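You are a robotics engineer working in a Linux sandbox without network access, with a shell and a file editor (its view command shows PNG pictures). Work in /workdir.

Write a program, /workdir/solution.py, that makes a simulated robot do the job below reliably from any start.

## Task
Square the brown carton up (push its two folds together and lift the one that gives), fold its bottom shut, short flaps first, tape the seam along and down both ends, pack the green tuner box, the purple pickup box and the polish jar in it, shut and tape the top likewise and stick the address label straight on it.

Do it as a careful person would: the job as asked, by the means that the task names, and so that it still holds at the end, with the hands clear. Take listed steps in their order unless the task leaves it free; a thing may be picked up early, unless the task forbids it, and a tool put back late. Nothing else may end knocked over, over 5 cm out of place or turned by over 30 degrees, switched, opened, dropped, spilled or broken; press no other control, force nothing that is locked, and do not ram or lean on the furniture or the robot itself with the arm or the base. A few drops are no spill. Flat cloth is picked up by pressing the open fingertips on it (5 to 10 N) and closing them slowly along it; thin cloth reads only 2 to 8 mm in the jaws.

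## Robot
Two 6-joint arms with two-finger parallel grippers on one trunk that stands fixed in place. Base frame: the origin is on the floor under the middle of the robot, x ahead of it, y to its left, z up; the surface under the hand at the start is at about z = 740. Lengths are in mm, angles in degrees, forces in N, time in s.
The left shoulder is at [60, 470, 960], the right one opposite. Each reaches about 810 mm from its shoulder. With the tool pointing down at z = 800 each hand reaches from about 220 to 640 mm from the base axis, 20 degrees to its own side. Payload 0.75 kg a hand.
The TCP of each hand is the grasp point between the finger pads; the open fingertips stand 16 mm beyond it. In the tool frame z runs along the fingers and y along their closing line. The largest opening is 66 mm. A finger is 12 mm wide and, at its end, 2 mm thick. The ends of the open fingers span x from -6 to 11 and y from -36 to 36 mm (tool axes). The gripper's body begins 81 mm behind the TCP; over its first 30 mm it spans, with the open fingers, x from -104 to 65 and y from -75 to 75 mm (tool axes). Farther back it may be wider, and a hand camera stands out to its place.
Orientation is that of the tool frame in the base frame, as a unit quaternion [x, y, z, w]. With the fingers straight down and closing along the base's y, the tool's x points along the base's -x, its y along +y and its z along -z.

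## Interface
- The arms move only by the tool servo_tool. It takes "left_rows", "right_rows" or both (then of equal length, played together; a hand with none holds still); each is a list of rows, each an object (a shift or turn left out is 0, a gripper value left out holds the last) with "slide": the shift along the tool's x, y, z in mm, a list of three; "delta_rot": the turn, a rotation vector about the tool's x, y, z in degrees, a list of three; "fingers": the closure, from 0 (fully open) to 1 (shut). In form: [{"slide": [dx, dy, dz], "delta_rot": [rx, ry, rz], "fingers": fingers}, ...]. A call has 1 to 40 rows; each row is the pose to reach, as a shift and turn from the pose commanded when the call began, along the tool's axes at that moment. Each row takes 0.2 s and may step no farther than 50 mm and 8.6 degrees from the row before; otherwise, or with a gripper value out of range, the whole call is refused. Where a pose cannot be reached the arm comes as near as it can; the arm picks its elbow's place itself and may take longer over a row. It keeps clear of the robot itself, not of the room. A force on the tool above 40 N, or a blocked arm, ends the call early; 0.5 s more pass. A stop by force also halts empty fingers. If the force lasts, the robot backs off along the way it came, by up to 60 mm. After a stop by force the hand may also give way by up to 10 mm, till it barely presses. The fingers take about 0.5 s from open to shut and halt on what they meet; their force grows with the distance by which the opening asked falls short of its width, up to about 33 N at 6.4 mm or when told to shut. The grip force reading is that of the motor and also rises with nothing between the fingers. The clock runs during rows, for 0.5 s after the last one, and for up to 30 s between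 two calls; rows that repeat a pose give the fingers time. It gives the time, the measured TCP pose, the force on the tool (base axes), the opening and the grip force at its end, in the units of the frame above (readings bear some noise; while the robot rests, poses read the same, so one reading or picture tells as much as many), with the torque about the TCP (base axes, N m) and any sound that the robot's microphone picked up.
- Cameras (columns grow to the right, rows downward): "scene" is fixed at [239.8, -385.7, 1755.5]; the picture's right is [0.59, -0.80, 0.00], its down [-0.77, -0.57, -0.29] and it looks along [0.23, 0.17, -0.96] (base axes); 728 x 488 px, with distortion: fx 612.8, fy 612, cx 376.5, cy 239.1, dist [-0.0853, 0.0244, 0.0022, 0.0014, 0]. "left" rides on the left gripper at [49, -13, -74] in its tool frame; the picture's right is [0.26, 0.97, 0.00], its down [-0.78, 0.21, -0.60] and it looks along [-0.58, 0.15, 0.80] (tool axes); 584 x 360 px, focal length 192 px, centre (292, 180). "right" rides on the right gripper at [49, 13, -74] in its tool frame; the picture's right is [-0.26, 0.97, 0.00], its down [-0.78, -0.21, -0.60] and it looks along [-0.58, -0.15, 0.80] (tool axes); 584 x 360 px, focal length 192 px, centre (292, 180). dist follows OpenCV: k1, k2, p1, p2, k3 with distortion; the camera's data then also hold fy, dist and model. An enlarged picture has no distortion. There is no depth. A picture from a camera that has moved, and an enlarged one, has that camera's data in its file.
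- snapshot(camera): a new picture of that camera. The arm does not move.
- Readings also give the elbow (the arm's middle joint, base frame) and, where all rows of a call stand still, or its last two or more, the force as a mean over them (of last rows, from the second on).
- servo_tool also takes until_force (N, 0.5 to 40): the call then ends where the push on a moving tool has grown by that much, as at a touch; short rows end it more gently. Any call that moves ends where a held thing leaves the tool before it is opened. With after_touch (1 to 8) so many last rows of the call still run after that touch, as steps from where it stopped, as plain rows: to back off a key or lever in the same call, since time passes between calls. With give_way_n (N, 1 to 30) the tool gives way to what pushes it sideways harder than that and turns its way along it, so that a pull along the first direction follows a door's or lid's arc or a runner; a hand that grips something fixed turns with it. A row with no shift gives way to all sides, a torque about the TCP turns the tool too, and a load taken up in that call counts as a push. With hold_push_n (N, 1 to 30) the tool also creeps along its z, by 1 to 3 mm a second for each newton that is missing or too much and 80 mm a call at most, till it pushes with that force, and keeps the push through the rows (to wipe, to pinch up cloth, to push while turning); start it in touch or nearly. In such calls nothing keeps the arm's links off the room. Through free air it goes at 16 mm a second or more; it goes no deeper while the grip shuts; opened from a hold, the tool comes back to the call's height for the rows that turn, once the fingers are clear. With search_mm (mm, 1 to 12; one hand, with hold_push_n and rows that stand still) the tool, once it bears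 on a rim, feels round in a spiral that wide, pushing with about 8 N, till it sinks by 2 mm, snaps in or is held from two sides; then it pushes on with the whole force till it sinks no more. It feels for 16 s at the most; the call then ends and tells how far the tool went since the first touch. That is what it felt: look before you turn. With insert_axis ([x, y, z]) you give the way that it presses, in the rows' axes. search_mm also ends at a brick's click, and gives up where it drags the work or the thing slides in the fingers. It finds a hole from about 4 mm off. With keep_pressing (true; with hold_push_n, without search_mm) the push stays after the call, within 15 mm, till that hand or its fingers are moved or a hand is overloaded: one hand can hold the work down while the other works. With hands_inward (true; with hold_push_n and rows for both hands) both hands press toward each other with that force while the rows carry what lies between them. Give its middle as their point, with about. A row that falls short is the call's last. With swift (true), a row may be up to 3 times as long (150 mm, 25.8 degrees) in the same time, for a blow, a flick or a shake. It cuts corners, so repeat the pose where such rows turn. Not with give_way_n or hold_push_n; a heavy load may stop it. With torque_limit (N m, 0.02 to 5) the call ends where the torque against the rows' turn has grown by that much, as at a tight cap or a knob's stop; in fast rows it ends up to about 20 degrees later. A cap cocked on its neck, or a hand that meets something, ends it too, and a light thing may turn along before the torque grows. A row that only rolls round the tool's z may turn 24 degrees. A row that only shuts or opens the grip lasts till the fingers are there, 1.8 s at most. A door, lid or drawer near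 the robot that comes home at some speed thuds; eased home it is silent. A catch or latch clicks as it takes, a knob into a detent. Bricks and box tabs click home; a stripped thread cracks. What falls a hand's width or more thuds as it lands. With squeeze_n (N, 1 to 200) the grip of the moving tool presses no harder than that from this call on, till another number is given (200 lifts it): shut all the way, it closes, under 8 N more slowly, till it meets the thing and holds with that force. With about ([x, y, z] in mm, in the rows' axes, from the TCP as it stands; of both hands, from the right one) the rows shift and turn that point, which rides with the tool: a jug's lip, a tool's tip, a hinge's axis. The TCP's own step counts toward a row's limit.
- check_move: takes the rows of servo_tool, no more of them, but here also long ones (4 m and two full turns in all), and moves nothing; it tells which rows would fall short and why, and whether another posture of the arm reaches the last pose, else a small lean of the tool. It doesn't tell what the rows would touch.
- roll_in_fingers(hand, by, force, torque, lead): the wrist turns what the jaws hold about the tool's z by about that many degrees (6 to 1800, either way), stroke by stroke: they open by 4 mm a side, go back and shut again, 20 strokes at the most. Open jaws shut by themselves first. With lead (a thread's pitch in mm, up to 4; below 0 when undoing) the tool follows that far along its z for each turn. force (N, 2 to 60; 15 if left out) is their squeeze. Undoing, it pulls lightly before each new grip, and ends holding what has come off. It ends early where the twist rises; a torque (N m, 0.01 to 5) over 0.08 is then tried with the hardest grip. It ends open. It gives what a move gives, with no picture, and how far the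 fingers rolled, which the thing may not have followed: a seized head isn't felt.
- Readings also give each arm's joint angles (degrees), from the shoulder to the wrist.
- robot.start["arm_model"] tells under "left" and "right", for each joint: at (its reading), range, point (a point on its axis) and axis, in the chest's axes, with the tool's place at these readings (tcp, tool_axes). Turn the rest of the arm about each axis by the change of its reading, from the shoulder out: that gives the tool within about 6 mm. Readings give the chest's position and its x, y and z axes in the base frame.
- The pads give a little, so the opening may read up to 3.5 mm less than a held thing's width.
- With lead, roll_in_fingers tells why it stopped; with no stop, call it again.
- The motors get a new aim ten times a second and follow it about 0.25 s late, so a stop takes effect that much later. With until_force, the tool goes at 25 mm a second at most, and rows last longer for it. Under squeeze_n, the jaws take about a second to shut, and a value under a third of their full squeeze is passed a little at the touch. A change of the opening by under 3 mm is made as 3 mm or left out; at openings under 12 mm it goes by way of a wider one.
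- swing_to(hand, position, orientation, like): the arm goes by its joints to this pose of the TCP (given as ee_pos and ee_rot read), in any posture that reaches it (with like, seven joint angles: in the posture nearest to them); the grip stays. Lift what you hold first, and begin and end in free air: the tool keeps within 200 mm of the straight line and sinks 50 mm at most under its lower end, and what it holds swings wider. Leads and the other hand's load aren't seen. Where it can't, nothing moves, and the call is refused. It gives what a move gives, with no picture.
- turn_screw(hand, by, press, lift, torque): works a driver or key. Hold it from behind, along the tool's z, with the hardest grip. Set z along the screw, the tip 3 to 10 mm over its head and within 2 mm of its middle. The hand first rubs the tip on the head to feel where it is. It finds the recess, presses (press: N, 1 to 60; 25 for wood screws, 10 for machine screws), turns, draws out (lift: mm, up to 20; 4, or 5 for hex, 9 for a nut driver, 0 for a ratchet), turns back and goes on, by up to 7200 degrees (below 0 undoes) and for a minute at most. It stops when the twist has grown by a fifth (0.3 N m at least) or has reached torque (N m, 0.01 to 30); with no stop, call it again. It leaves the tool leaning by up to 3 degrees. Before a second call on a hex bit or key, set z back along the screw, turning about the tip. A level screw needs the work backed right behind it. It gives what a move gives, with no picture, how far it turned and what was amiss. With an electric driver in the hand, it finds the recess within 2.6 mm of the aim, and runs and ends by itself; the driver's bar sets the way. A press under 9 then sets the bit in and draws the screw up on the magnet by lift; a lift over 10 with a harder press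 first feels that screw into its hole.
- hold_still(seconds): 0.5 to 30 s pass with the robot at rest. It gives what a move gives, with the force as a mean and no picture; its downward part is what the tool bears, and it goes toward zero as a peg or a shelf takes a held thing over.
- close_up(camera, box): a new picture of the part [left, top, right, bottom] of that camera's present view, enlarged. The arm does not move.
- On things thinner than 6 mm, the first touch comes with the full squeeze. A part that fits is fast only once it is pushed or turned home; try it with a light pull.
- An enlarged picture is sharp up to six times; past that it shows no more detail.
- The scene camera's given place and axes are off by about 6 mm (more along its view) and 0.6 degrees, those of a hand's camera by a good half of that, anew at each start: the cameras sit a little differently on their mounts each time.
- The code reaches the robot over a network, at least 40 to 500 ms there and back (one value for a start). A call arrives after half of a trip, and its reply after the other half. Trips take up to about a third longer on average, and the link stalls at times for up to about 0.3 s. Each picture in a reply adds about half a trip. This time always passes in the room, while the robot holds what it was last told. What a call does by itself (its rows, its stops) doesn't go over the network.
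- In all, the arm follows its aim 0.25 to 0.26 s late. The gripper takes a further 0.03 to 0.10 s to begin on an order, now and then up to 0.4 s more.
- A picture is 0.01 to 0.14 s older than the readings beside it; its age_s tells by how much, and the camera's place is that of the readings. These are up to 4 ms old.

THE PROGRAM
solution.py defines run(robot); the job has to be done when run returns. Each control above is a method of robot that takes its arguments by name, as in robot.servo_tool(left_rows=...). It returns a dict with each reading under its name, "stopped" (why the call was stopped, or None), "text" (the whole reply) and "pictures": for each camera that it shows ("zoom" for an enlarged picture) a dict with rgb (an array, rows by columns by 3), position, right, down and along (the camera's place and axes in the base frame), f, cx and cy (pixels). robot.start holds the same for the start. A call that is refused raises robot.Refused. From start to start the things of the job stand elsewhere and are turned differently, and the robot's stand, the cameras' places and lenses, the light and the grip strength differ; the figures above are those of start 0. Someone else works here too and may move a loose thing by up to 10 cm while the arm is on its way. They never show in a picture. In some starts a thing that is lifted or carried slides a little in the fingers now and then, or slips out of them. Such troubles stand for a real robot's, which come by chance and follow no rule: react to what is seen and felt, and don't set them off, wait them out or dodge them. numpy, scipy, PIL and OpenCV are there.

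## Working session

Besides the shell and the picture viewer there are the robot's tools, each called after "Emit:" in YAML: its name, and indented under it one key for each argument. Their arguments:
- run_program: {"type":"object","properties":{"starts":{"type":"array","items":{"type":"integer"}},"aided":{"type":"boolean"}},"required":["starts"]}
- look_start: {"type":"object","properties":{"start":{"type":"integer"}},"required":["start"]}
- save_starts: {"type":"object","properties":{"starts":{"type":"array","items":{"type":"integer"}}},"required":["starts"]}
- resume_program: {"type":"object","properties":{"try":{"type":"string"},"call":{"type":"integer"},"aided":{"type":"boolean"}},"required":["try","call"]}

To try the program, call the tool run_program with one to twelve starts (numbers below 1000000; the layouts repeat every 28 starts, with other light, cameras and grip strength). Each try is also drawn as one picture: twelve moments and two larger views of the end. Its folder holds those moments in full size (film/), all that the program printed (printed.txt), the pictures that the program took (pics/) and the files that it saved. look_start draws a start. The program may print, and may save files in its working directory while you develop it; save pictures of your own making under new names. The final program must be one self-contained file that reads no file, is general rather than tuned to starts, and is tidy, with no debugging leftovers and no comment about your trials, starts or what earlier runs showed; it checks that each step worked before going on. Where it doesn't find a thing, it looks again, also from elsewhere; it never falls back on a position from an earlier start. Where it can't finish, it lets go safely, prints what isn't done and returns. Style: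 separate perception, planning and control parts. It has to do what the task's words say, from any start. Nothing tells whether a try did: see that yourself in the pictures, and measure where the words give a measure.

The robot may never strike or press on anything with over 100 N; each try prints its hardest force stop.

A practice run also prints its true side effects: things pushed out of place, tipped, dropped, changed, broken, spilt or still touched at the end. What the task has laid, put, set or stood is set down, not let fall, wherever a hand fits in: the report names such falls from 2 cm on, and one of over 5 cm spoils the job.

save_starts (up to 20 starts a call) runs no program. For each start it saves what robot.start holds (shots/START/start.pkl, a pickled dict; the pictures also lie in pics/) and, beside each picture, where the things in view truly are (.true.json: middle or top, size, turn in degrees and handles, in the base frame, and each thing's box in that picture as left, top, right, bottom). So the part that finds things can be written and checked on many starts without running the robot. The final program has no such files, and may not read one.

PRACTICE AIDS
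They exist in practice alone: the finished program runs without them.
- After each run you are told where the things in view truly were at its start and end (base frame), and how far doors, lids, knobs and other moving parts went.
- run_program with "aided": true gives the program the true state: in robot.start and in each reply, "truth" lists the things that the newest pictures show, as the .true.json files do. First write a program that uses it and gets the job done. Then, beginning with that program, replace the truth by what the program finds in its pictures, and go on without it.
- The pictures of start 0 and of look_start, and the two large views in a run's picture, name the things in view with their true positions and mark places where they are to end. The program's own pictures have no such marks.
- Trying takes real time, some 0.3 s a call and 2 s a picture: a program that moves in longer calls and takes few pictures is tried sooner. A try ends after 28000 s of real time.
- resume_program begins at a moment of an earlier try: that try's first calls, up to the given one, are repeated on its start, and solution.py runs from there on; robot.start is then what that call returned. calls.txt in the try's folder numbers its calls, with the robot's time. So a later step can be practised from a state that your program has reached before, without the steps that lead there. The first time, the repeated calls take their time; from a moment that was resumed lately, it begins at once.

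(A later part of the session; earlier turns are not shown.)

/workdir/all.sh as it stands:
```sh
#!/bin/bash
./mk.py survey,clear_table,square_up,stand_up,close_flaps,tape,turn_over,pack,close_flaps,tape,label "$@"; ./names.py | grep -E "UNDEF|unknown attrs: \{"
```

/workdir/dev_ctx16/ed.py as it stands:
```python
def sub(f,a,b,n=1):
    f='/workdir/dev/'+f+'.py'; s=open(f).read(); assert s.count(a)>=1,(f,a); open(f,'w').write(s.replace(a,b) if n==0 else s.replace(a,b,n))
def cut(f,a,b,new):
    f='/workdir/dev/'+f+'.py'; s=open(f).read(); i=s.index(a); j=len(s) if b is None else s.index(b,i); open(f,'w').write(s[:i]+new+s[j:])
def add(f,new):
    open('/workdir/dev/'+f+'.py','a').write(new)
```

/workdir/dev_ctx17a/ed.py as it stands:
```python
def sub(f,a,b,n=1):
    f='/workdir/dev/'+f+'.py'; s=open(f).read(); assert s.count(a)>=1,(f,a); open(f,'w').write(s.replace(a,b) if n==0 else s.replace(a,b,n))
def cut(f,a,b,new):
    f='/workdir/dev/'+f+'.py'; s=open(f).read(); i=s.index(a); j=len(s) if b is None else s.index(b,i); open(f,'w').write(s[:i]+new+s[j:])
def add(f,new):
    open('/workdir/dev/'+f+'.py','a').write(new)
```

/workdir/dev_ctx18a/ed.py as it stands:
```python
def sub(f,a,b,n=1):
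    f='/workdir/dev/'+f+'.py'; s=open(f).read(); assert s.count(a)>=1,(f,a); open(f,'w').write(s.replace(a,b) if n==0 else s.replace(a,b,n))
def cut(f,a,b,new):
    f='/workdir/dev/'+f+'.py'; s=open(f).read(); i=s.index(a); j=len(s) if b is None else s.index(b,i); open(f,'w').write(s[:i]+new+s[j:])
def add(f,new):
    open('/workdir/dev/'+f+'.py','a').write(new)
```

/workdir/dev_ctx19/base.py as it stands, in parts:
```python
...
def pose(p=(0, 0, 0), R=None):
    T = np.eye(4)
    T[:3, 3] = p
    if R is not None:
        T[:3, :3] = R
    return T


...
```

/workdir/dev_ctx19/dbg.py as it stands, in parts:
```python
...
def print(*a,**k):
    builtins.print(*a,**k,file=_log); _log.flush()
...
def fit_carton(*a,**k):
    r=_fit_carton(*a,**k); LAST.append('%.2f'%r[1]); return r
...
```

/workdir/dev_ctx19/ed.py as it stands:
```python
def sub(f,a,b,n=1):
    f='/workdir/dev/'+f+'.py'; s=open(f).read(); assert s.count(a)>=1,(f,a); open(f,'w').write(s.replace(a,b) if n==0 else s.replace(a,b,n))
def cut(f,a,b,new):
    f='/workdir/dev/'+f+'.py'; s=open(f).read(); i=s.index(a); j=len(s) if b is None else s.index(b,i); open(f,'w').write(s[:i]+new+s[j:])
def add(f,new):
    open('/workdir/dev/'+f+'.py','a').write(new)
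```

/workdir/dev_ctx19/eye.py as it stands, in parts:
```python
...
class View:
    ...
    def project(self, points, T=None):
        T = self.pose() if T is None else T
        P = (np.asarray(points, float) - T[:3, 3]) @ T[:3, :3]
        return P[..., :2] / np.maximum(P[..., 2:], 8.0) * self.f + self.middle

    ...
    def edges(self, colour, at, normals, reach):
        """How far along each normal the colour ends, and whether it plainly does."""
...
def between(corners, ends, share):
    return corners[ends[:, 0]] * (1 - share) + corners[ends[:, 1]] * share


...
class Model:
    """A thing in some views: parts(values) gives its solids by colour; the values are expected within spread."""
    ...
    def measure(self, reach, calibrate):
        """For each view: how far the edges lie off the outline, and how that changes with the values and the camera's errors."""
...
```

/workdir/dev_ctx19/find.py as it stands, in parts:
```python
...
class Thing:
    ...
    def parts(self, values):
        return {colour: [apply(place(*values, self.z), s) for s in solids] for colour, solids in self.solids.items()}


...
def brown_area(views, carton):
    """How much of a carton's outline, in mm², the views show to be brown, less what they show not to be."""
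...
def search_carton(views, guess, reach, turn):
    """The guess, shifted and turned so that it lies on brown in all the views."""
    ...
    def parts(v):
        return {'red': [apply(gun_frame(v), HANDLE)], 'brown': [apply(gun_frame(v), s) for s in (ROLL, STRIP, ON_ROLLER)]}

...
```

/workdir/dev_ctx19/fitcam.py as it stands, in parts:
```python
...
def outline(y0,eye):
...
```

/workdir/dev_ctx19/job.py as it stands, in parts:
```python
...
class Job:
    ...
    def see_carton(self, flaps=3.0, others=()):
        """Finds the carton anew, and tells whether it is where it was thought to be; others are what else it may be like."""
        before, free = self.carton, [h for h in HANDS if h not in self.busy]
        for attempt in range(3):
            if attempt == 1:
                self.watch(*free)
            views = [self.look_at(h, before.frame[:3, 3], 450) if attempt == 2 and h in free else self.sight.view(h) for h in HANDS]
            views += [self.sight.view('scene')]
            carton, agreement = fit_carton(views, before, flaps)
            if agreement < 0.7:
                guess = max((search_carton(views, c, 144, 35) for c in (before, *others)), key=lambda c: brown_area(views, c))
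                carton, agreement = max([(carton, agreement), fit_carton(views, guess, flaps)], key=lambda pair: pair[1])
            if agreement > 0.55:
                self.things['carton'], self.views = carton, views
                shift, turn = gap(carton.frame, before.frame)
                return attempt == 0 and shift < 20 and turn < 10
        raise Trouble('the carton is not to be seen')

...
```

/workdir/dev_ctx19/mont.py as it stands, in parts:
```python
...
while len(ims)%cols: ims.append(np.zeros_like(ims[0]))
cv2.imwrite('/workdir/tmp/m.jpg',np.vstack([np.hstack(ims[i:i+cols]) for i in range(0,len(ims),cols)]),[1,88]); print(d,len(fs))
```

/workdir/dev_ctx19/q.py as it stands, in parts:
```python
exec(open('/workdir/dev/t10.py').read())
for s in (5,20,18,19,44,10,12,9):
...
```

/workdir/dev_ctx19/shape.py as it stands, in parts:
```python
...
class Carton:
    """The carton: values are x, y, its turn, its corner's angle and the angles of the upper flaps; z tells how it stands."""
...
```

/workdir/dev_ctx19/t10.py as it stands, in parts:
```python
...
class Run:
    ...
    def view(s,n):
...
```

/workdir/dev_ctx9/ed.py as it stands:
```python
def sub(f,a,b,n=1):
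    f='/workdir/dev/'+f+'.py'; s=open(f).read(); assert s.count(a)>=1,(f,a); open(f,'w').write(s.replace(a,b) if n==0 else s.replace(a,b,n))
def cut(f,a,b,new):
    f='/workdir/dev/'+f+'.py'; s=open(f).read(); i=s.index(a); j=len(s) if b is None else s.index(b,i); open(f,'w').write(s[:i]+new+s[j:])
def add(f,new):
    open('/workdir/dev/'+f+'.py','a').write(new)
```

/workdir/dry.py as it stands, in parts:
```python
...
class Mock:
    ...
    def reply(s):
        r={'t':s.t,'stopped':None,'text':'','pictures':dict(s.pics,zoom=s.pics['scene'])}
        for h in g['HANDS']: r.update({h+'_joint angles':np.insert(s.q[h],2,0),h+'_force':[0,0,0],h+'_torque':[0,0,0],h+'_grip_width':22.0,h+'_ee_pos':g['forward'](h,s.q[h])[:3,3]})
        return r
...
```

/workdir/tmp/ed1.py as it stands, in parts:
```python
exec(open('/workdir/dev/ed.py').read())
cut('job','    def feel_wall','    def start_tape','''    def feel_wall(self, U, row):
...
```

```bash
cd /workdir && sed -i "s/_grip_width':22.0/_grip_width':4.0/" dry.py && time ./dry.py 5 2>&1 | tail -5; cat dev/find.py
```

```text
dry ok 5 t=945 cpu 48
def fingertip_parts(_):
    """The ends of the open fingers, in the tool frame."""
    return {'dark': [np.vstack([lattice((-1 - 0.16 * d, 10.4 + 0.223 * d), [k * (33 + w) for w in (0, 0.6 + 0.38 * d)], (15.1 - d,))
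                                for d in (0, 36)]) for k in (-1, 1)]}


class Thing:
    """A thing on a level surface: its solids by colour, patches that give it away from above, and how it may be turned.

    A patch is (colour, height, size, middle); values are x, y and the turn of the thing's frame.
    """

    def __init__(self, name, solids, patches, turns, boxes):
        self.name, self.solids, self.patches, self.turns, self.boxes = name, solids, patches, turns, boxes
        self.values, self.z = None, TABLE

    @property
    def frame(self):
        return place(*self.values, self.z)

    @property
    def blocks(self):
        return [standing_block(self.frame @ foot, size) for size, foot in self.boxes]

    def parts(self, values):
        return {colour: [apply(place(*values, self.z), s) for s in solids] for colour, solids in self.solids.items()}


def packed_thing(name):
    size = ITEMS[name]
    return Thing(name, {name: item_solids(name, pose())}, [(name, size[2] / 2, np.add(size[:2], 6), (0, 0))],
                 (0,) if name == 'polish jar' else range(0, 180, 10), [(size, pose())])


def things_of_the_job():
    flat = carton_solids(lying_frame(0, 0, 0, 2.0), 2.0, (0,) * 4, (0,) * 4)
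    things = [Thing('flat carton', {'brown': [s - TABLE * Z for s in flat]}, [('brown', 8, (274, 412), (0, -85))],
                    range(-40, 41, 5), [((274, 414, 14), pose(-85 * Y))]),
              Thing('tape gun', {'red': [HANDLE + 29 * Z], 'brown': [ROLL + 29 * Z]},
                    [('red', 35, (129, 26), (-125, -24)), ('brown', 35, (96, 96), (0, 0))], range(-70, 71, 7),
                    [((108, 108, 58), pose()), ((140, 26, 48), pose((-124, -23, 0))), ((70, 60, 58), pose((85, -46, 0)))]),
              Thing('label feeder', {'white': [cuboid(LABEL, (-60, 0, FEEDER[2]))]},
                    [('white', FEEDER[2], LABEL[:2], (-60, 0)), ('dark', 50, (110, 120), (10, 0))], range(-60, 61, 8),
                    [(FEEDER, pose()), ((46, 76, 77), pose(-60 * X))]),
              Thing('leaflet', {'white': [apply(EASEL, cuboid((1, 420, 297), (0, 0, 148)))]}, [('white', 0, (30, 400), (15, 0))], range(-21, 22, 3),
                    [((160, 430, 305), EASEL @ pose(75 * X))])]
    return {t.name: t for t in things + [packed_thing(name) for name in ITEMS]}


def search(views, thing, middle, reach, cell=4.0):
    """Where, within reach of the middle, the views best show the thing's patches; and how well, up to 1."""
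    half = int(np.ceil(max(np.hypot(*(np.abs(m) + np.divide(s, 2))) for _, _, s, m in thing.patches) / cell)) + 5
    xs, ys = (c + cell * np.arange(-half - int(r / cell), half + int(r / cell) + 1) for c, r in zip(middle, np.broadcast_to(reach, 2)))
    grid = np.dstack(np.meshgrid(xs, ys, indexing='ij'))
    maps = []
    for colour, height, _, _ in thing.patches:
        points = np.dstack([grid, np.full(grid.shape[:2], thing.z + height)])
        total, weight = np.zeros((2, *grid.shape[:2]), np.float32)
        for view in views:
            px = view.project(points)
            seen = sample(view.hidden, px, 1) == 0
            total += seen * (2 * sample(view.score(colour), px) - 1)
            weight += seen
        maps.append(total / (weight + 0.05))
    local, found = cell * np.dstack(np.meshgrid(*[np.arange(-half, half + 1)] * 2, indexing='ij')), []
    for turn in thing.turns:
        match = 0
        for evidence, (_, _, size, centre) in zip(maps, thing.patches):
            out = (np.abs(local @ rz(turn)[:2, :2] - centre) - np.divide(size, 2)).max(2)
            inside, ring = out < 0, (out > 2) & (out < 18)
            match = match + cv2.matchTemplate(evidence, (inside / inside.sum() - ring / ring.sum()).astype(np.float32), cv2.TM_CCORR)
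        i, j = np.unravel_index(np.argmax(match), match.shape)
        found.append((float(match[i, j]) / 2 / len(maps), xs[i + half], ys[j + half], turn))
    quality, *values = max(found)
    return np.array(values, float), quality


def locate(views, thing, middle, reach):
    """Finds a thing near the middle and notes its place; tells whether it did."""
    values, quality = search(views, thing, middle, reach)
    if quality < 0.22:
        return False
    model = Model(thing.parts, values, (20, 20, 20 if len(thing.turns) > 1 else 0.01), views)
    fit([model], (12, 8, 5, 4, 3, 3))
    if model.agreement < 0.4 or model.seen < 15:
        return False
    thing.values = model.values
    return True


def locate_leaflet(views, leaflet, middle, reach):
    """The leaflet's foot shows its distance and its turn; where it stands along that line is told by its outline."""
    foot, _ = search(views, leaflet, middle, reach)
    models = [Model(leaflet.parts, foot + along * direction(foot[2] + 90), (30, 40, 10), views) for along in (-160, -80, 0, 80, 160)]
    for model in models:
        fit([model], (20, 14, 9, 6, 4, 3))
    model = max(models, key=lambda m: m.seen)
    leaflet.values = model.values if model.seen > 40 else None


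def brown_area(views, carton):
    """How much of a carton's outline, in mm², the views show to be brown, less what they show not to be."""
    total = 0.0
    for view in views:
        scale = np.linalg.norm(view.pose()[:3, 3] - carton.frame[:3, 3]) / view.f[0]
        total += scale ** 2 * (2 * view.score('brown') - 1)[(view.cover(carton.solids) > 0) & (view.hidden == 0)].sum()
    return total


def search_carton(views, guess, reach, turn):
    """The guess, shifted and turned so that it lies on brown in all the views."""
    shifts = lattice(*[np.arange(-reach, reach + 1, 12.0)] * 2, (0,))
    found = []
    for angle in np.arange(-turn, turn + 1, 7.0):
        carton = Carton(guess.values + np.eye(8)[2] * angle, guess.z)
        points = np.vstack([[0.8 * p + 0.2 * s.mean(0) for p in s[[0, 3, 5, 6]]] for s in carton.solids])
        match = 0
        for view in views:
            px = view.project(points + shifts[:, None])
            match = match + np.where(sample(view.hidden, px, 1) > 0, 0.7, sample(view.score('brown'), px)).mean(1)
        for i in np.argsort(-match)[:3]:
            found.append(Carton(carton.values + np.append(shifts[i], np.zeros(5)), guess.z))
    return max(found, key=lambda c: brown_area(views, c))


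def fit_carton(views, guess, flaps=3.0):
    """The carton that best matches the views, near a guess whose flaps' angles are known that well; and how well it does."""
    lying = guess.z == Carton.LYING
    model = Model(guess.parts, guess.values, [25, 25, 10, 15 if lying else 4 if guess.z == Carton.BOTTOM_UP else 1, *np.broadcast_to(flaps, 4)], views)
    fit([model], (20, 14, 9, 6, 4, 3, 3))
    return Carton(model.values, guess.z), model.agreement if model.seen > 40 else 0.0


def fit_gun(views, hand, grasp):
    """How the hand, at this pose, holds the tape gun; and how well the views agree with that."""
    def gun_frame(v):
        return hand @ pose(v[:3], from_rotvec(v[3:])) @ inv(grasp)

    def parts(v):
        return {'red': [apply(gun_frame(v), HANDLE)], 'brown': [apply(gun_frame(v), s) for s in (ROLL, STRIP, ON_ROLLER)]}

    models = [Model(parts, (0, 0, 0, 0, swing, 0), (6, 4, 6, 2, 8, 2), views) for swing in (0, -7, 7)]
    for model in models:
        fit([model], (9, 6, 4, 3, 3))
    model = max(models, key=lambda m: m.seen)
    return inv(gun_frame(model.values)) @ hand, model.agreement if model.seen > 15 else 0.0


def fit_label(views, F):
    """The label's shift and turn from a frame, and how well the views agree with that."""
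    model = Model(lambda v: {'white': [apply(F @ pose(v[:3], from_rotvec(v[3:])), cuboid(LABEL))]}, np.zeros(6), (10, 10, 3, 3, 3, 10), views)
    fit([model], (20, 14, 9, 6, 4, 3))
    return model.values, model.agreement if model.seen > 15 else 0.0


def tape_shown(views, points, across, normal):
    """For some points on a face of the carton: how much warmer in colour than the card beside them they look at best; nan if unseen."""
    shown = np.full(len(points), np.nan)
    for view in views:
        px = view.project(points[:, None] + np.outer((-8, -3, 3, 8, -58, -48, 48, 58), across))
        warmth = sample(view.tones, px) @ (1, -1, 0)
        more = np.minimum(warmth[:, :2].mean(1), warmth[:, 2:4].mean(1)) - np.median(warmth[:, 4:], axis=1)
        facing = unit(view.pose()[:3, 3] - points.mean(0)) @ normal > 0.3
        shown = np.fmax(shown, np.where(facing & ~sample(view.hidden, px, 1).any(1), more, np.nan))
    return shown


def tape_is_whole(views, carton):
    """Whether the views show no bare card on the seam, nor below its ends."""
    U, end = carton.seam, LENGTH / 2 + CARD
    faces = [(lattice(np.linspace(-110, 110, 12), (0,), (SURFACE,)), Z)] + [(lattice((k * end,), (0,), (-10, -18, -26, -34)), k * X) for k in (1, -1)]
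    return not any((tape_shown(views, apply(U, points), U[:3, 1], U[:3, :3] @ normal) < 0.1).any() for points, normal in faces)


class Sight:
    """Takes pictures, and learns from the first ones how far the cameras and the joints' readings are off."""

    def __init__(self, rig):
        self.rig, self.optics = rig, Optics()

    def view(self, camera):
        rig, solids = self.rig, []
        picture = rig.robot.snapshot(camera=camera)['pictures'][camera]
        view = View(camera, picture, rig.arm[camera].read if camera in HANDS else None, self.optics)
        for hand, arm in rig.arm.items():
            solids += [column(hand).corners]
            if hand == camera:
                solids += [apply(arm.at, np.vstack([finger_points(arm.width, k), lattice((-26, 28), [k * (arm.width / 2 + w) for w in (0, 40)], (-36, -64))]))
                           for k in (-1, 1)]
            else:
                solids += [b.corners for b in arm_blocks(hand, arm.q)]
        view.hide_robot(solids)
        if camera in HANDS:
            view.hidden[300:] = 1
        return view

    def calibrate(self, things, views, open_views, reaches):
        """Fits the things' places, the cameras' errors and the joints' offsets together."""
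        fingers = Model(fingertip_parts, (), (), [v.from_tool() for v in open_views])
        fit([fingers], (12, 12, 8, 8, 6, 4), self.optics)
        models = [Model(t.parts, t.values, (200, 200, 40), views) for t in things]
        fit([fingers] + models, reaches, self.optics)
        for thing, model in zip(things, models):
            thing.values = model.values
        for hand, arm in self.rig.arm.items():
            arm.want = arm.want - arm.offset + self.optics.error[hand][:6]
            arm.offset = self.optics.error[hand][:6].copy()
        return models[0].agreement
real	0m48.430s
user	0m48.533s
sys	0m0.052s
```

```bash
cd /workdir && cat dev/eye.py; cat dev/t10.py; ls runs | tail -5; grep -n "see\|follow" runs/096_start5/log.txt | head -20
```

```text
ERRORS = {'left': vec(1.5, 1, 1, 3, 3, 3, 2.5, 2.5, 5, 0.3, 0.3, 0.3), 'scene': vec(5, 5, 12, 0.6, 0.6, 0.6)}
ERRORS['right'] = ERRORS['left']

# Tests of a colour: weights on log(red/green), log(blue/green) and log(green), each less the table's; the values for 'not' and 'surely'.
COLOURS = {'brown': [((1, -1, 0), 0.07, 0.33)], 'red': [((1, 0.3, 0), 0.3, 0.7)], 'dark': [((0, 0.5, -1), 0.2, 0.7)],
           'white': [((-0.5, 0.5, 1), 0.05, 0.45)],
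           'green tuner box': [((-1, -0.3, 0), 0.1, 0.3), (Y, -0.7, -0.45)],
           'purple pickup box': [((1.3, 1, 0), 0.14, 0.36), (X, -0.02, 0.06), (Y, 0.02, 0.1)],
           'polish jar': [((-1.2, -1, 0), 0.2, 0.6), (X, -0.16, -0.05)]}


def hull(points):
    return cv2.convexHull(points.astype(np.float32), returnPoints=False).ravel()


def sample(image, px, outside=0.0):
    px = px.astype(np.float32).reshape(len(px), -1, 2)
    return cv2.remap(image, px[..., 0], px[..., 1], cv2.INTER_LINEAR, borderMode=cv2.BORDER_CONSTANT, borderValue=outside)


class View:
    """A picture, with what is known of the camera that took it."""

    def __init__(self, camera, picture, read, optics):
        self.camera, self.read, self.optics = camera, read, optics
        rgb = np.ascontiguousarray(picture['rgb'][..., :3])
        self.f = vec(picture['f'], picture.get('fy', picture['f']))
        self.middle = vec(picture['cx'], picture['cy']) - 0.5
        if np.any(picture.get('dist', 0)):
            K = np.array([[self.f[0], 0, self.middle[0]], [0, self.f[1], self.middle[1]], [0, 0, 1]])
            rgb = cv2.undistort(rgb, K, np.array(picture['dist'], float))
        self.rgb = rgb
        axes = Rotation.from_matrix(np.column_stack([picture[k] for k in ('right', 'down', 'along')])).as_matrix()
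        self.mount = pose(picture['position'], axes)
        if camera in HANDS:
            self.mount = inv(forward(camera, read)) @ self.mount
        light = np.log(cv2.GaussianBlur(rgb.astype(np.float32), (0, 0), 0.7) + 6)
        self.tones = np.dstack([light[..., 0] - light[..., 1], light[..., 2] - light[..., 1], light[..., 1]])
        self.hidden = np.zeros(rgb.shape[:2], np.uint8)
        self.scores = {}

    def pose(self, error=None):
        e = self.optics.error[self.camera] if error is None else error
        T = self.mount @ pose(e[-6:-3], from_rotvec(e[-3:]))
        return T if self.read is None else forward(self.camera, self.read + e[:6]) @ T

    def from_tool(self):
        """The same picture, for things that are given in the tool frame."""
        view = copy.copy(self)
        view.read, view.hidden = None, np.zeros_like(self.hidden)
        return view

    def project(self, points, T=None):
        T = self.pose() if T is None else T
        P = (np.asarray(points, float) - T[:3, 3]) @ T[:3, :3]
        return P[..., :2] / np.maximum(P[..., 2:], 8.0) * self.f + self.middle

    def cover(self, solids, T=None):
        T = self.pose() if T is None else T
        mask = np.zeros(self.rgb.shape[:2], np.uint8)
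        for solid in solids:
            if ((solid - T[:3, 3]) @ T[:3, 2]).max() > 8:
                px = np.clip(self.project(solid, T), -20000, 20000)
                cv2.fillConvexPoly(mask, np.round(px[hull(px)] * 8).astype(np.int32), 1, shift=3)
        return mask

    def hide(self, solids, rim=5):
        self.hidden |= cv2.dilate(self.cover(solids), np.ones((2 * rim + 1,) * 2, np.uint8))

    def hide_robot(self, solids):
        """Hides the dark pixels where these solids may be."""
        self.hide(solids, 9)
        maybe, self.hidden = self.hidden, self.hidden.copy()
        dark = cv2.dilate((self.score('dark') > 0.5).astype(np.uint8), np.ones((5, 5), np.uint8))
        self.hidden = maybe & dark

    def table_tones(self):
        px = self.project(lattice(np.arange(400, 620, 8), np.arange(-750, 380, 8), (TABLE,)))
        tones = sample(self.tones, px)[:, 0][sample(self.hidden, px, 1)[:, 0] == 0]
        if len(tones) < 100:
            tones = self.tones[self.hidden == 0]
        tones = tones[tones[:, 2] > np.percentile(tones[:, 2], 80) - 0.45]
        warm = tones[:, 0] - tones[:, 1]
        return np.median(tones[np.abs(warm - np.percentile(warm, 30)) < 0.08], axis=0)

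    def score(self, colour):
        """For each pixel, from 0 to 1, how surely it has this colour."""
        if colour not in self.scores:
            if 'table' not in self.scores:
                here = self.table_tones()
                self.scores['table'] = np.append(self.optics.cast.setdefault(self.camera, here[:2]), here[2])
            tones = self.tones - self.scores['table']
            s = np.min([np.clip((tones @ weights - none) / (sure - none), 0, 1) for weights, none, sure in COLOURS[colour]], axis=0).astype(np.float32)
            if colour in ITEMS or colour == 'white':
                s = cv2.morphologyEx(s, cv2.MORPH_CLOSE, np.ones((3, 3), np.uint8))
                filled = np.zeros(s.shape, np.uint8)
                for contour in cv2.findContours((s > 0.6).astype(np.uint8), cv2.RETR_EXTERNAL, cv2.CHAIN_APPROX_SIMPLE)[0]:
                    cv2.fillConvexPoly(filled, cv2.convexHull(contour), 1)
                s = np.maximum(s, cv2.erode(filled, np.ones((3, 3), np.uint8)))
            self.scores[colour] = s
        return self.scores[colour]

    def outline(self, solids, T, step=4.0):
        """Points on the outline of some convex solids: two corners' numbers, the share of the second, and the outward normal."""
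        corners, first, rows = np.vstack(solids), 0, []
        px, depth = self.project(corners, T), (corners - T[:3, 3]) @ T[:3, 2]
        for solid in solids:
            ring = first + hull(px[first:first + len(solid)])
            centre = px[ring].mean(0)
            first += len(solid)
            for a, b in zip(ring, np.roll(ring, -1)):
                d = px[b] - px[a]
                length = np.hypot(*d)
                if min(depth[a], depth[b]) > 20 and length > 1.0:
                    n = vec(d[1], -d[0]) / length
                    count = int(np.clip(length / step + 0.5, 1, 60))
                    rows += [(a, b, (i + 0.5) / count, *(n if n @ (px[a] - centre) > 0 else -n)) for i in range(count)]
        rows = np.array(rows).reshape(-1, 5)
        ends, share, normals = rows[:, :2].astype(int), rows[:, 2:3], rows[:, 3:]
        if not len(rows):
            return ends, share, normals
        at = self.project(between(corners, ends, share), T)
        blocked = self.cover(solids, T) | self.hidden
        keep = (sample(blocked, at + 2 * normals, 1) + sample(blocked, at + 4 * normals, 1) + sample(self.hidden, at - 2 * normals, 1))[:, 0] == 0
        return ends[keep], share[keep], normals[keep]

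    def edges(self, colour, at, normals, reach):
        """How far along each normal the colour ends, and whether it plainly does."""
        ts = np.arange(-reach - 1, reach + 1.01, 0.5)
        px = at[:, None] + ts[None, :, None] * normals[:, None]
        w, score = max(1.5, reach / 5) * normals[:, None], self.score(colour)
        fall = sample(score, px - w) - sample(score, px + w) + 0.5 * (sample(score, px - 2 * w) - sample(score, px + 2 * w))
        fall *= (sample(self.hidden, px - 2 * w, 1) + sample(self.hidden, px + 2 * w, 1)) == 0
        best = np.argmax(fall * np.exp(-0.5 * (ts / reach) ** 2), axis=1)
        peak = fall[np.arange(len(at)), best]
        weights = np.maximum(fall - 0.6 * peak[:, None], 0) * (np.abs(ts - ts[best][:, None]) <= max(3, reach / 2.5)) + 1e-9
        shift = (weights * ts).sum(1) / weights.sum(1)
        if reach <= 4:
            for _ in range(2):
                tones = sample(self.tones, at[:, None] + (shift[:, None] + np.arange(-3, 3.1, 0.5))[..., None] * normals[:, None])
                level = np.exp(tones[..., 2]) if colour in ('dark', 'white') else tones @ COLOURS[colour][0][0]
                inside, outside = level[:, :2].mean(1, keepdims=True), level[:, -2:].mean(1, keepdims=True)
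                share = np.clip((level[:, 2:-2] - outside) / (inside - outside + 1e-9), -0.2, 1.2)
                shift = shift + np.clip(4.5 * (share.mean(1) - 0.5), -1, 1)
        return shift, peak > 0.45


def between(corners, ends, share):
    return corners[ends[:, 0]] * (1 - share) + corners[ends[:, 1]] * share


class Optics:
    """What has been learnt of the cameras: the errors of their places, and their colour casts."""

    def __init__(self):
        self.error = {c: np.zeros(len(spread)) for c, spread in ERRORS.items()}
        self.cast = {}


class Model:
    """A thing in some views: parts(values) gives its solids by colour; the values are expected within spread."""

    def __init__(self, parts, values, spread, views):
        self.parts, self.views = parts, views
        self.values, self.spread = np.array(values, float), np.array(spread, float)
        self.expected = self.values.copy()
        self.agreement, self.seen = 0.0, 0

    def measure(self, reach, calibrate):
        """For each view: how far the edges lie off the outline, and how that changes with the values and the camera's errors."""
        variants = [self.parts(v) for v in [self.values] + list(self.values + 0.05 * np.eye(len(self.values)))]
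        good = total = 0
        for view in self.views:
            T, error = view.pose(), view.optics.error[view.camera]
            moved = [view.pose(error + 0.05 * e) for e in np.eye(len(error))] if calibrate else []
            for colour, solids in variants[0].items():
                ends, share, normals = view.outline(solids, T)
                if len(ends):
                    points = between(np.vstack(solids), ends, share)
                    at = view.project(points, T)
                    shift, plain = view.edges(colour, at, normals, reach)
                    good, total = good + np.sum(plain & (np.abs(shift) < 2)), total + len(at)
                    others = [view.project(between(np.vstack(v[colour]), ends, share), T) for v in variants[1:]]
                    others += [view.project(points, M) for M in moved]
                    yield view.camera, shift[plain], ((np.array(others) - at) * normals).sum(2).T[plain] / 0.05
        self.agreement, self.seen = good / max(total, 1), int(good)


def fit(models, reaches=(24, 16, 10, 6, 4, 3, 3), optics=None):
    """Moves the models, and the cameras of the optics if given, till the outlines lie on the colours' edges."""
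    cameras = list(ERRORS) if optics else []
    blocks = [m.values for m in models] + [optics.error[c] for c in cameras]
    starts = np.cumsum([0] + [len(b) for b in blocks])
    spread = np.concatenate([m.spread for m in models] + [ERRORS[c] for c in cameras])
    expected = np.concatenate([m.expected for m in models] + [0 * ERRORS[c] for c in cameras])
    for reach in reaches:
        J, r = [np.zeros((0, len(spread)))], [np.zeros(0)]
        for i, model in enumerate(models):
            for camera, shift, change in model.measure(reach, bool(optics)):
                columns = [i] + ([len(models) + cameras.index(camera)] if optics else [])
                J.append(np.zeros((len(shift), len(spread))))
                J[-1][:, np.concatenate([np.arange(starts[k], starts[k + 1]) for k in columns])] = change
                r.append(shift)
        J, r, step = np.vstack(J), np.concatenate(r), np.zeros(len(spread))
        for scale in (reach, reach / 2, reach / 4, reach / 4):
            w = 1 / (1 + ((r - J @ step) / scale) ** 2) ** 2 / (0.8 * reach) ** 2
            step = np.linalg.solve(J.T @ (J * w[:, None]) + np.diag(spread ** -2.0),
                                   J.T @ (w * r) + (expected - np.concatenate(blocks)) / spread ** 2)
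        for block, first in zip(blocks, starts):
            block += step[first:first + len(block)]
import sys,json; sys.path.insert(0,'/workdir/dev')
from pic import pic
def loadall(f):
    out=[]
    with open(f,'rb') as h:
        try:
            while True: out.append(pickle.load(h))
        except EOFError: pass
    return out
def picture(f):
    p=json.load(open(f[:-4]+'.json')); p['rgb']=cv2.imread(f)[...,::-1]; return p
def campose(p): return pose(p['position'],Rotation.from_matrix(np.column_stack([p[k] for k in ('right','down','along')])).as_matrix())
class Run:
    def __init__(s,d):
        s.d=d; s.log=open(d+'/log.txt').read(); s.moves=loadall(d+'/moves.pkl'); s.states=loadall(d+'/states.pkl')
        s.optics=Optics(); s.optics.__dict__.update(s.states[0]['optics'])
        s.mount={}
        for h in HANDS:
            m=[m for m in s.moves if m['h']==h][0]
        calls=[l.split() for l in open(d+'/calls.txt').read().split('\n') if l[:1].isdigit()]
        n=[int(c[0]) for c in calls if c[-1]=='snapshot'][3]
        for i,h in enumerate(HANDS): s.mount[h]=inv(forward(h,s.last(h,n)['read']))@campose(picture(pic(d,n+i)))
    def last(s,h,n): return [m for m in s.moves if m['h']==h and m['n']<=n][-1]
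    def view(s,n):
        f=pic(s.d,n); cam=f[:-4].split('_')[-1]; p=picture(f); read=None
        if cam in HANDS:
            r=s.last(cam,n)['read']; read=min(postures(cam,campose(p)@inv(s.mount[cam])),key=lambda q:np.abs(q-r).sum())
        v=View(cam,p,read,s.optics); solids=[]
        for h in HANDS:
            m=s.last(h,n); q=(read if h==cam else m['read'])+s.optics.error[h][:6]; solids+=[column(h).corners]
            if h==cam:
                v.at=forward(h,q)
                solids+=[apply(v.at,np.vstack([finger_points(m['w'],k),lattice((-26,28),[k*(m['w']/2+w) for w in (0,40)],(-36,-64))])) for k in(-1,1)]
            else: solids+=[b.corners for b in arm_blocks(h,q)]
        v.hide_robot(solids)
        if cam in HANDS: v.hidden[300:]=1
        return v
093_start7
093_start8
094_start15
095_start3
096_start5
7:   see #187 0.92 405,-200,63,67,3,-2,0,1 err 10,7,1,0
8:   see #194 0.87 382,-184,35,62,1,-1,2,0 err 8,7,0,0
14:   see #206 0.85 396,-190,30,87,2,-1,50,1 err 8,9,1,1
15:   follow #214 0.89 395,-191,29,87,2,-1,50,1 err 6,10,1,0
21:   follow #229 0.55 395,-191,29,87,100,-1,50,1 err 14,4,-2,-1
23:   follow #234 0.88 397,-188,33,88,100,-1,100,1 err 7,10,2,0
28:   follow #243 0.58 397,-188,33,88,92,0,92,50 err 7,12,1,0
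32:   see #251 0.63 0.63 387,-197,35,90,92,-4,92,53 err 6,7,1,1
35:   follow #262 0.79 383,-201,32,91,90,-4,90,90 err 8,9,1,-1
```

```bash
cd /workdir && cat > tmp/a1.py <<'E'
import glob
exec(open('/workdir/dev/t10.py').read())
R=Run('/workdir/runs/096_start5')
views=[R.view(n) for n in (249,250,251)]
c=Carton((387,-197,35,90,92,-4,92,53),Carton.BOTTOM_UP)
ims=[]
for v in views:
    m=Model(c.parts,c.values,np.ones(8),[v]); list(m.measure(3,False)); print(v.camera,m.agreement,m.seen)
    im=v.rgb[...,::-1].copy(); T=v.pose()
    for colour,solids in c.parts(c.values).items():
        ends,share,normals=v.outline(solids,T)
        if len(ends):
            at=v.project(between(np.vstack(solids),ends,share),T); sh,pl=v.edges(colour,at,normals,3)
            for p,s,q in zip(at,sh,pl): cv2.circle(im,tuple(int(x) for x in p),1,(0,255,0) if q and abs(s)<2 else (0,0,255),-1)
    ims.append(cv2.resize(im,(728,488)))
cv2.imwrite('/workdir/tmp/m.jpg',np.vstack([np.hstack(ims[:2]),np.hstack([ims[2],0*ims[2]])]))
E
python3 dev/t9.py "exec(open('/workdir/tmp/a1.py').read())"
```

```text
Traceback (most recent call last):
  File "/workdir/dev/t9.py", line 39, in <module>
    exec(sys.argv[1])
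    ~~~~^^^^^^^^^^^^^
  File "<string>", line 1, in <module>
  File "<string>", line 3, in <module>
  File "<string>", line 22, in __init__
  File "<string>", line 23, in last
IndexError: list index out of range
```

```bash
cd /workdir && sed -i "s#^R=Run('/workdir/runs/096_start5')#R=Run('/workdir/runs/093_start5'); R.d='/workdir/runs/096_start5'; R.moves=loadall(R.d+'/moves.pkl')#" tmp/a1.py && cat dev/pic.py && ls runs/096_start5/pics | head -40 && python3 dev/t9.py "exec(open('/workdir/tmp/a1.py').read())"
```

```text
import glob,re,os
def pic(d,n):
    """the picture file of call n"""
    calls=[l.split() for l in open(d+'/calls.txt').read().split('\n') if l[:1].isdigit()]
    shots=[int(c[0]) for c in calls if c[-1] in('snapshot','close_up')]
    fs=[f for f in sorted(glob.glob(d+'/pics/*.png')) if not os.path.basename(f).startswith('000')]
    return fs[shots.index(n)] if len(fs)==len(shots) else (len(fs),len(shots))
216_scene.json
216_scene.png
219_left.json
219_left.png
220_right.json
220_right.png
221_scene.json
221_scene.png
226_left.json
226_left.png
227_right.json
227_right.png
228_scene.json
228_scene.png
232_scene.json
232_scene.png
236_scene.json
236_scene.png
238_left.json
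238_left.png
239_right.json
239_right.png
240_scene.json
240_scene.png
246_left.json
246_left.png
247_right.json
247_right.png
248_scene.json
248_scene.png
256_scene.json
256_scene.png
261_left.json
261_left.png
262_right.json
262_right.png
263_scene.json
263_scene.png
266_left.json
266_left.pngTraceback (most recent call last):
  File "/workdir/dev/t9.py", line 39, in <module>
    exec(sys.argv[1])
    ~~~~^^^^^^^^^^^^^
  File "<string>", line 1, in <module>
  File "<string>", line 4, in <module>
  File "<string>", line 25, in view
AttributeError: 'tuple' object has no attribute 'split'
```

```bash
cd /workdir && cat runs/096_start5/log.txt | cut -c1-150 | head -45; grep -c . runs/096_start5/calls.txt; head -5 runs/096_start5/calls.txt; ls runs/096_start5/pics/*.png | xargs -n1 basename | tr '\n' ' '; python3 - <<'E'
calls=[l.split() for l in open('/workdir/runs/096_start5/calls.txt').read().split('\n') if l[:1].isdigit()]
print([(c[0],c[-1]) for c in calls if c[-1] in('snapshot','close_up')][-45:])
E
```

```text
plan find room to work (400 -200 30) 1.0
plan fold the back flap (90 45 180) 0.5
plan hold the short fla (-83 40 0 42 180) 0.1
plan fold the front fla (-97 -38 0 0) 0.4
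plan press the back fla (-88 -68 180 -10) 0.9
plan fold the right fla (10 -15 0) 0.5
   see #187 0.92 405,-200,63,67,3,-2,0,1 err 10,7,1,0
   see #194 0.87 382,-184,35,62,1,-1,2,0 err 8,7,0,0
[pull_square] #197 t=393 | L 432,-86,1000 lag 2,0,-3 F 12,-21,2 w 3 | R 479,-296,987 lag 0,1,2 F 7,7,1 w 3
     ~  C 315,-254,877 y-61.0 t90; wall 90; Blrfb 0,-1,0,0; Tlrfb 0,0,-,1
[fold_right] #201 t=402 | R 435,-220,1040 lag 0,-1,3 F 3,0,-6 w 56
     ~  C 309,-239,877 y-62.0 t90; wall 87; Blrfb 0,51,0,-1
plan hold the carton (-30 -45 180) 0.0
   see #206 0.85 396,-190,30,87,2,-1,50,1 err 8,9,1,1
   follow #214 0.89 395,-191,29,87,2,-1,50,1 err 6,10,1,0
   press l 1,-2,2 8
   ease 1,-2,2 8
[fold_left] #221 t=434 | L 428,-81,924 lag 1,-2,2 F 3,-3,11 w 40
     ~  C 315,-252,876 y-60.0 t90; wall 89; Blrfb 107,51,0,0
   ease 3,-2,9 4
   follow #229 0.55 395,-191,29,87,100,-1,50,1 err 14,4,-2,-1
   press r 3,2,1 7
   follow #234 0.88 397,-188,33,88,100,-1,100,1 err 7,10,2,0
[pin_right] #234 t=446 | R 397,-285,918 lag 3,2,1 F 3,1,8 w 0
     ~  C 313,-241,876 y-59.0 t90; wall 88; Blrfb 111,105,0,1; Tlrfb 1,0,1,0
   ease 3,-1,8 3
[bend_back] #238 t=454 | L 417,-77,932 lag 2,-2,2 F -4,16,5 w 6
   follow #243 0.58 397,-188,33,88,92,0,92,50 err 7,12,1,0
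[take_over] #245 t=463 | R 478,-240,969 lag 2,-1,-3 F 14,-1,-1 w 3
[hand_over] #246 t=467 | L 345,-25,1019 lag 0,-3,1 F 0,1,-7 w 26 | R 477,-242,966 lag 1,-1,-3 F 11,1,0 w 3
     ~  C 307,-252,877 y-56.0 t88; wall 89; Blrfb 86,87,0,49; Tlrfb -,0,2,-
   see #251 0.63 0.63 387,-197,35,90,92,-4,92,53 err 6,7,1,1
   press r 0,0,-4 16
   press r 2,0,-3 13
   follow #262 0.79 383,-201,32,91,90,-4,90,90 err 8,9,1,-1
   press l 4,-3,1 19
[fold_long] #264 t=492 | L 331,-126,934 lag 4,-3,1 F 3,-13,28 w 48
     ~  C 304,-254,876 y-59.0 t90; wall 91; Blrfb 90,90,90,90; Tlrfb 0,0,-1,1
     ~ close_flaps done #267 t=494 cpu 9: C 303,-254,876 y-59.0 t89; wall 90; Blrfb 90,90,90,90; Tlrfb 0,0,-1,2
267
1 1.9 s servo_tool
2 2.9 s swing_to
3 7.4 s servo_tool
4 8.4 s swing_to
5 8.7 s snapshot
216_scene.png 219_left.png 220_right.png 221_scene.png 226_left.png 227_right.png 228_scene.png 232_scene.png 236_scene.png 238_left.png 239_right.png 240_scene.png 246_left.png 247_right.png 248_scene.png 256_scene.png 261_left.png 262_right.png 263_scene.png 266_left.png 267_right.png 268_scene.png 269_scene.png 275_left.png 276_right.png 277_scene.png 281_scene.png 283_left.png 284_right.png 285_scene.png 294_left.png 295_right.png 296_scene.png 299_scene.png 301_scene.png [('164', 'snapshot'), ('165', 'snapshot'), ('166', 'snapshot'), ('167', 'snapshot'), ('169', 'snapshot'), ('170', 'snapshot'), ('171', 'snapshot'), ('179', 'snapshot'), ('180', 'snapshot'), ('181', 'snapshot'), ('182', 'snapshot'), ('185', 'snapshot'), ('186', 'snapshot'), ('187', 'snapshot'), ('192', 'snapshot'), ('193', 'snapshot'), ('194', 'snapshot'), ('198', 'snapshot'), ('202', 'snapshot'), ('204', 'snapshot'), ('205', 'snapshot'), ('206', 'snapshot'), ('212', 'snapshot'), ('213', 'snapshot'), ('214', 'snapshot'), ('222', 'snapshot'),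 ('227', 'snapshot'), ('228', 'snapshot'), ('229', 'snapshot'), ('232', 'snapshot'), ('233', 'snapshot'), ('234', 'snapshot'), ('235', 'snapshot'), ('241', 'snapshot'), ('242', 'snapshot'), ('243', 'snapshot'), ('247', 'snapshot'), ('249', 'snapshot'), ('250', 'snapshot'), ('251', 'snapshot'), ('260', 'snapshot'), ('261', 'snapshot'), ('262', 'snapshot'), ('265', 'snapshot'), ('267', 'snapshot')]
```

```bash
cd /workdir && sed -i 's/    return fs\[shots.index(n)\] if len(fs)==len(shots) else (len(fs),len(shots))/    return fs[shots.index(n)-len(shots)]/' dev/pic.py && python3 dev/t9.py "exec(open('/workdir/tmp/a1.py').read())"
```

```text
left 0.6418918918918919 95
right 0.0 0
scene 0.8053691275167785 240
```

View /workdir/tmp/m.jpg

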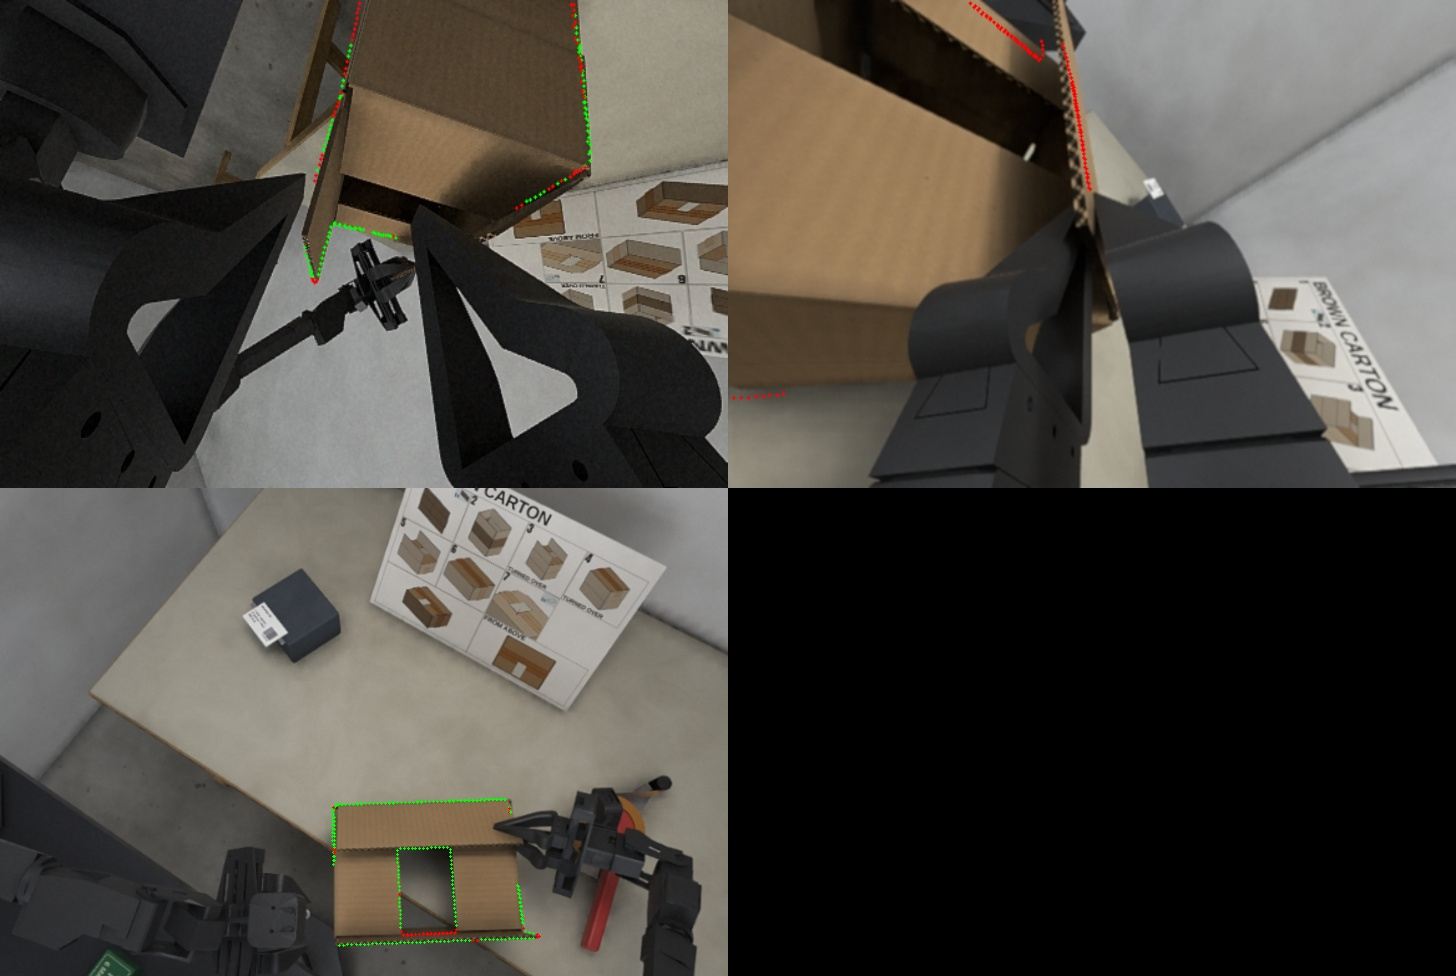

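```bash
cd /workdir && python3 - <<'E'
exec(open('/workdir/dev/ed.py').read())
sub('job',"""                guess = max((search_carton(views, c, 144, 35) for c in (before, *others)), key=lambda c: brown_area(views, c))
                carton, agreement = max([(carton, agreement), fit_carton(views, guess, flaps)], key=lambda pair: pair[1])
""","""                views = [view for view in views if view.camera not in self.busy]
                guess = max((search_carton(views, c, 144, 35) for c in (before, *others)), key=lambda c: brown_area(views, c))
                carton, agreement = max((fit_carton(views, c, flaps) for c in (before, guess)), key=lambda pair: pair[1])
""")
E
./all.sh
```

```text
(no output)
```

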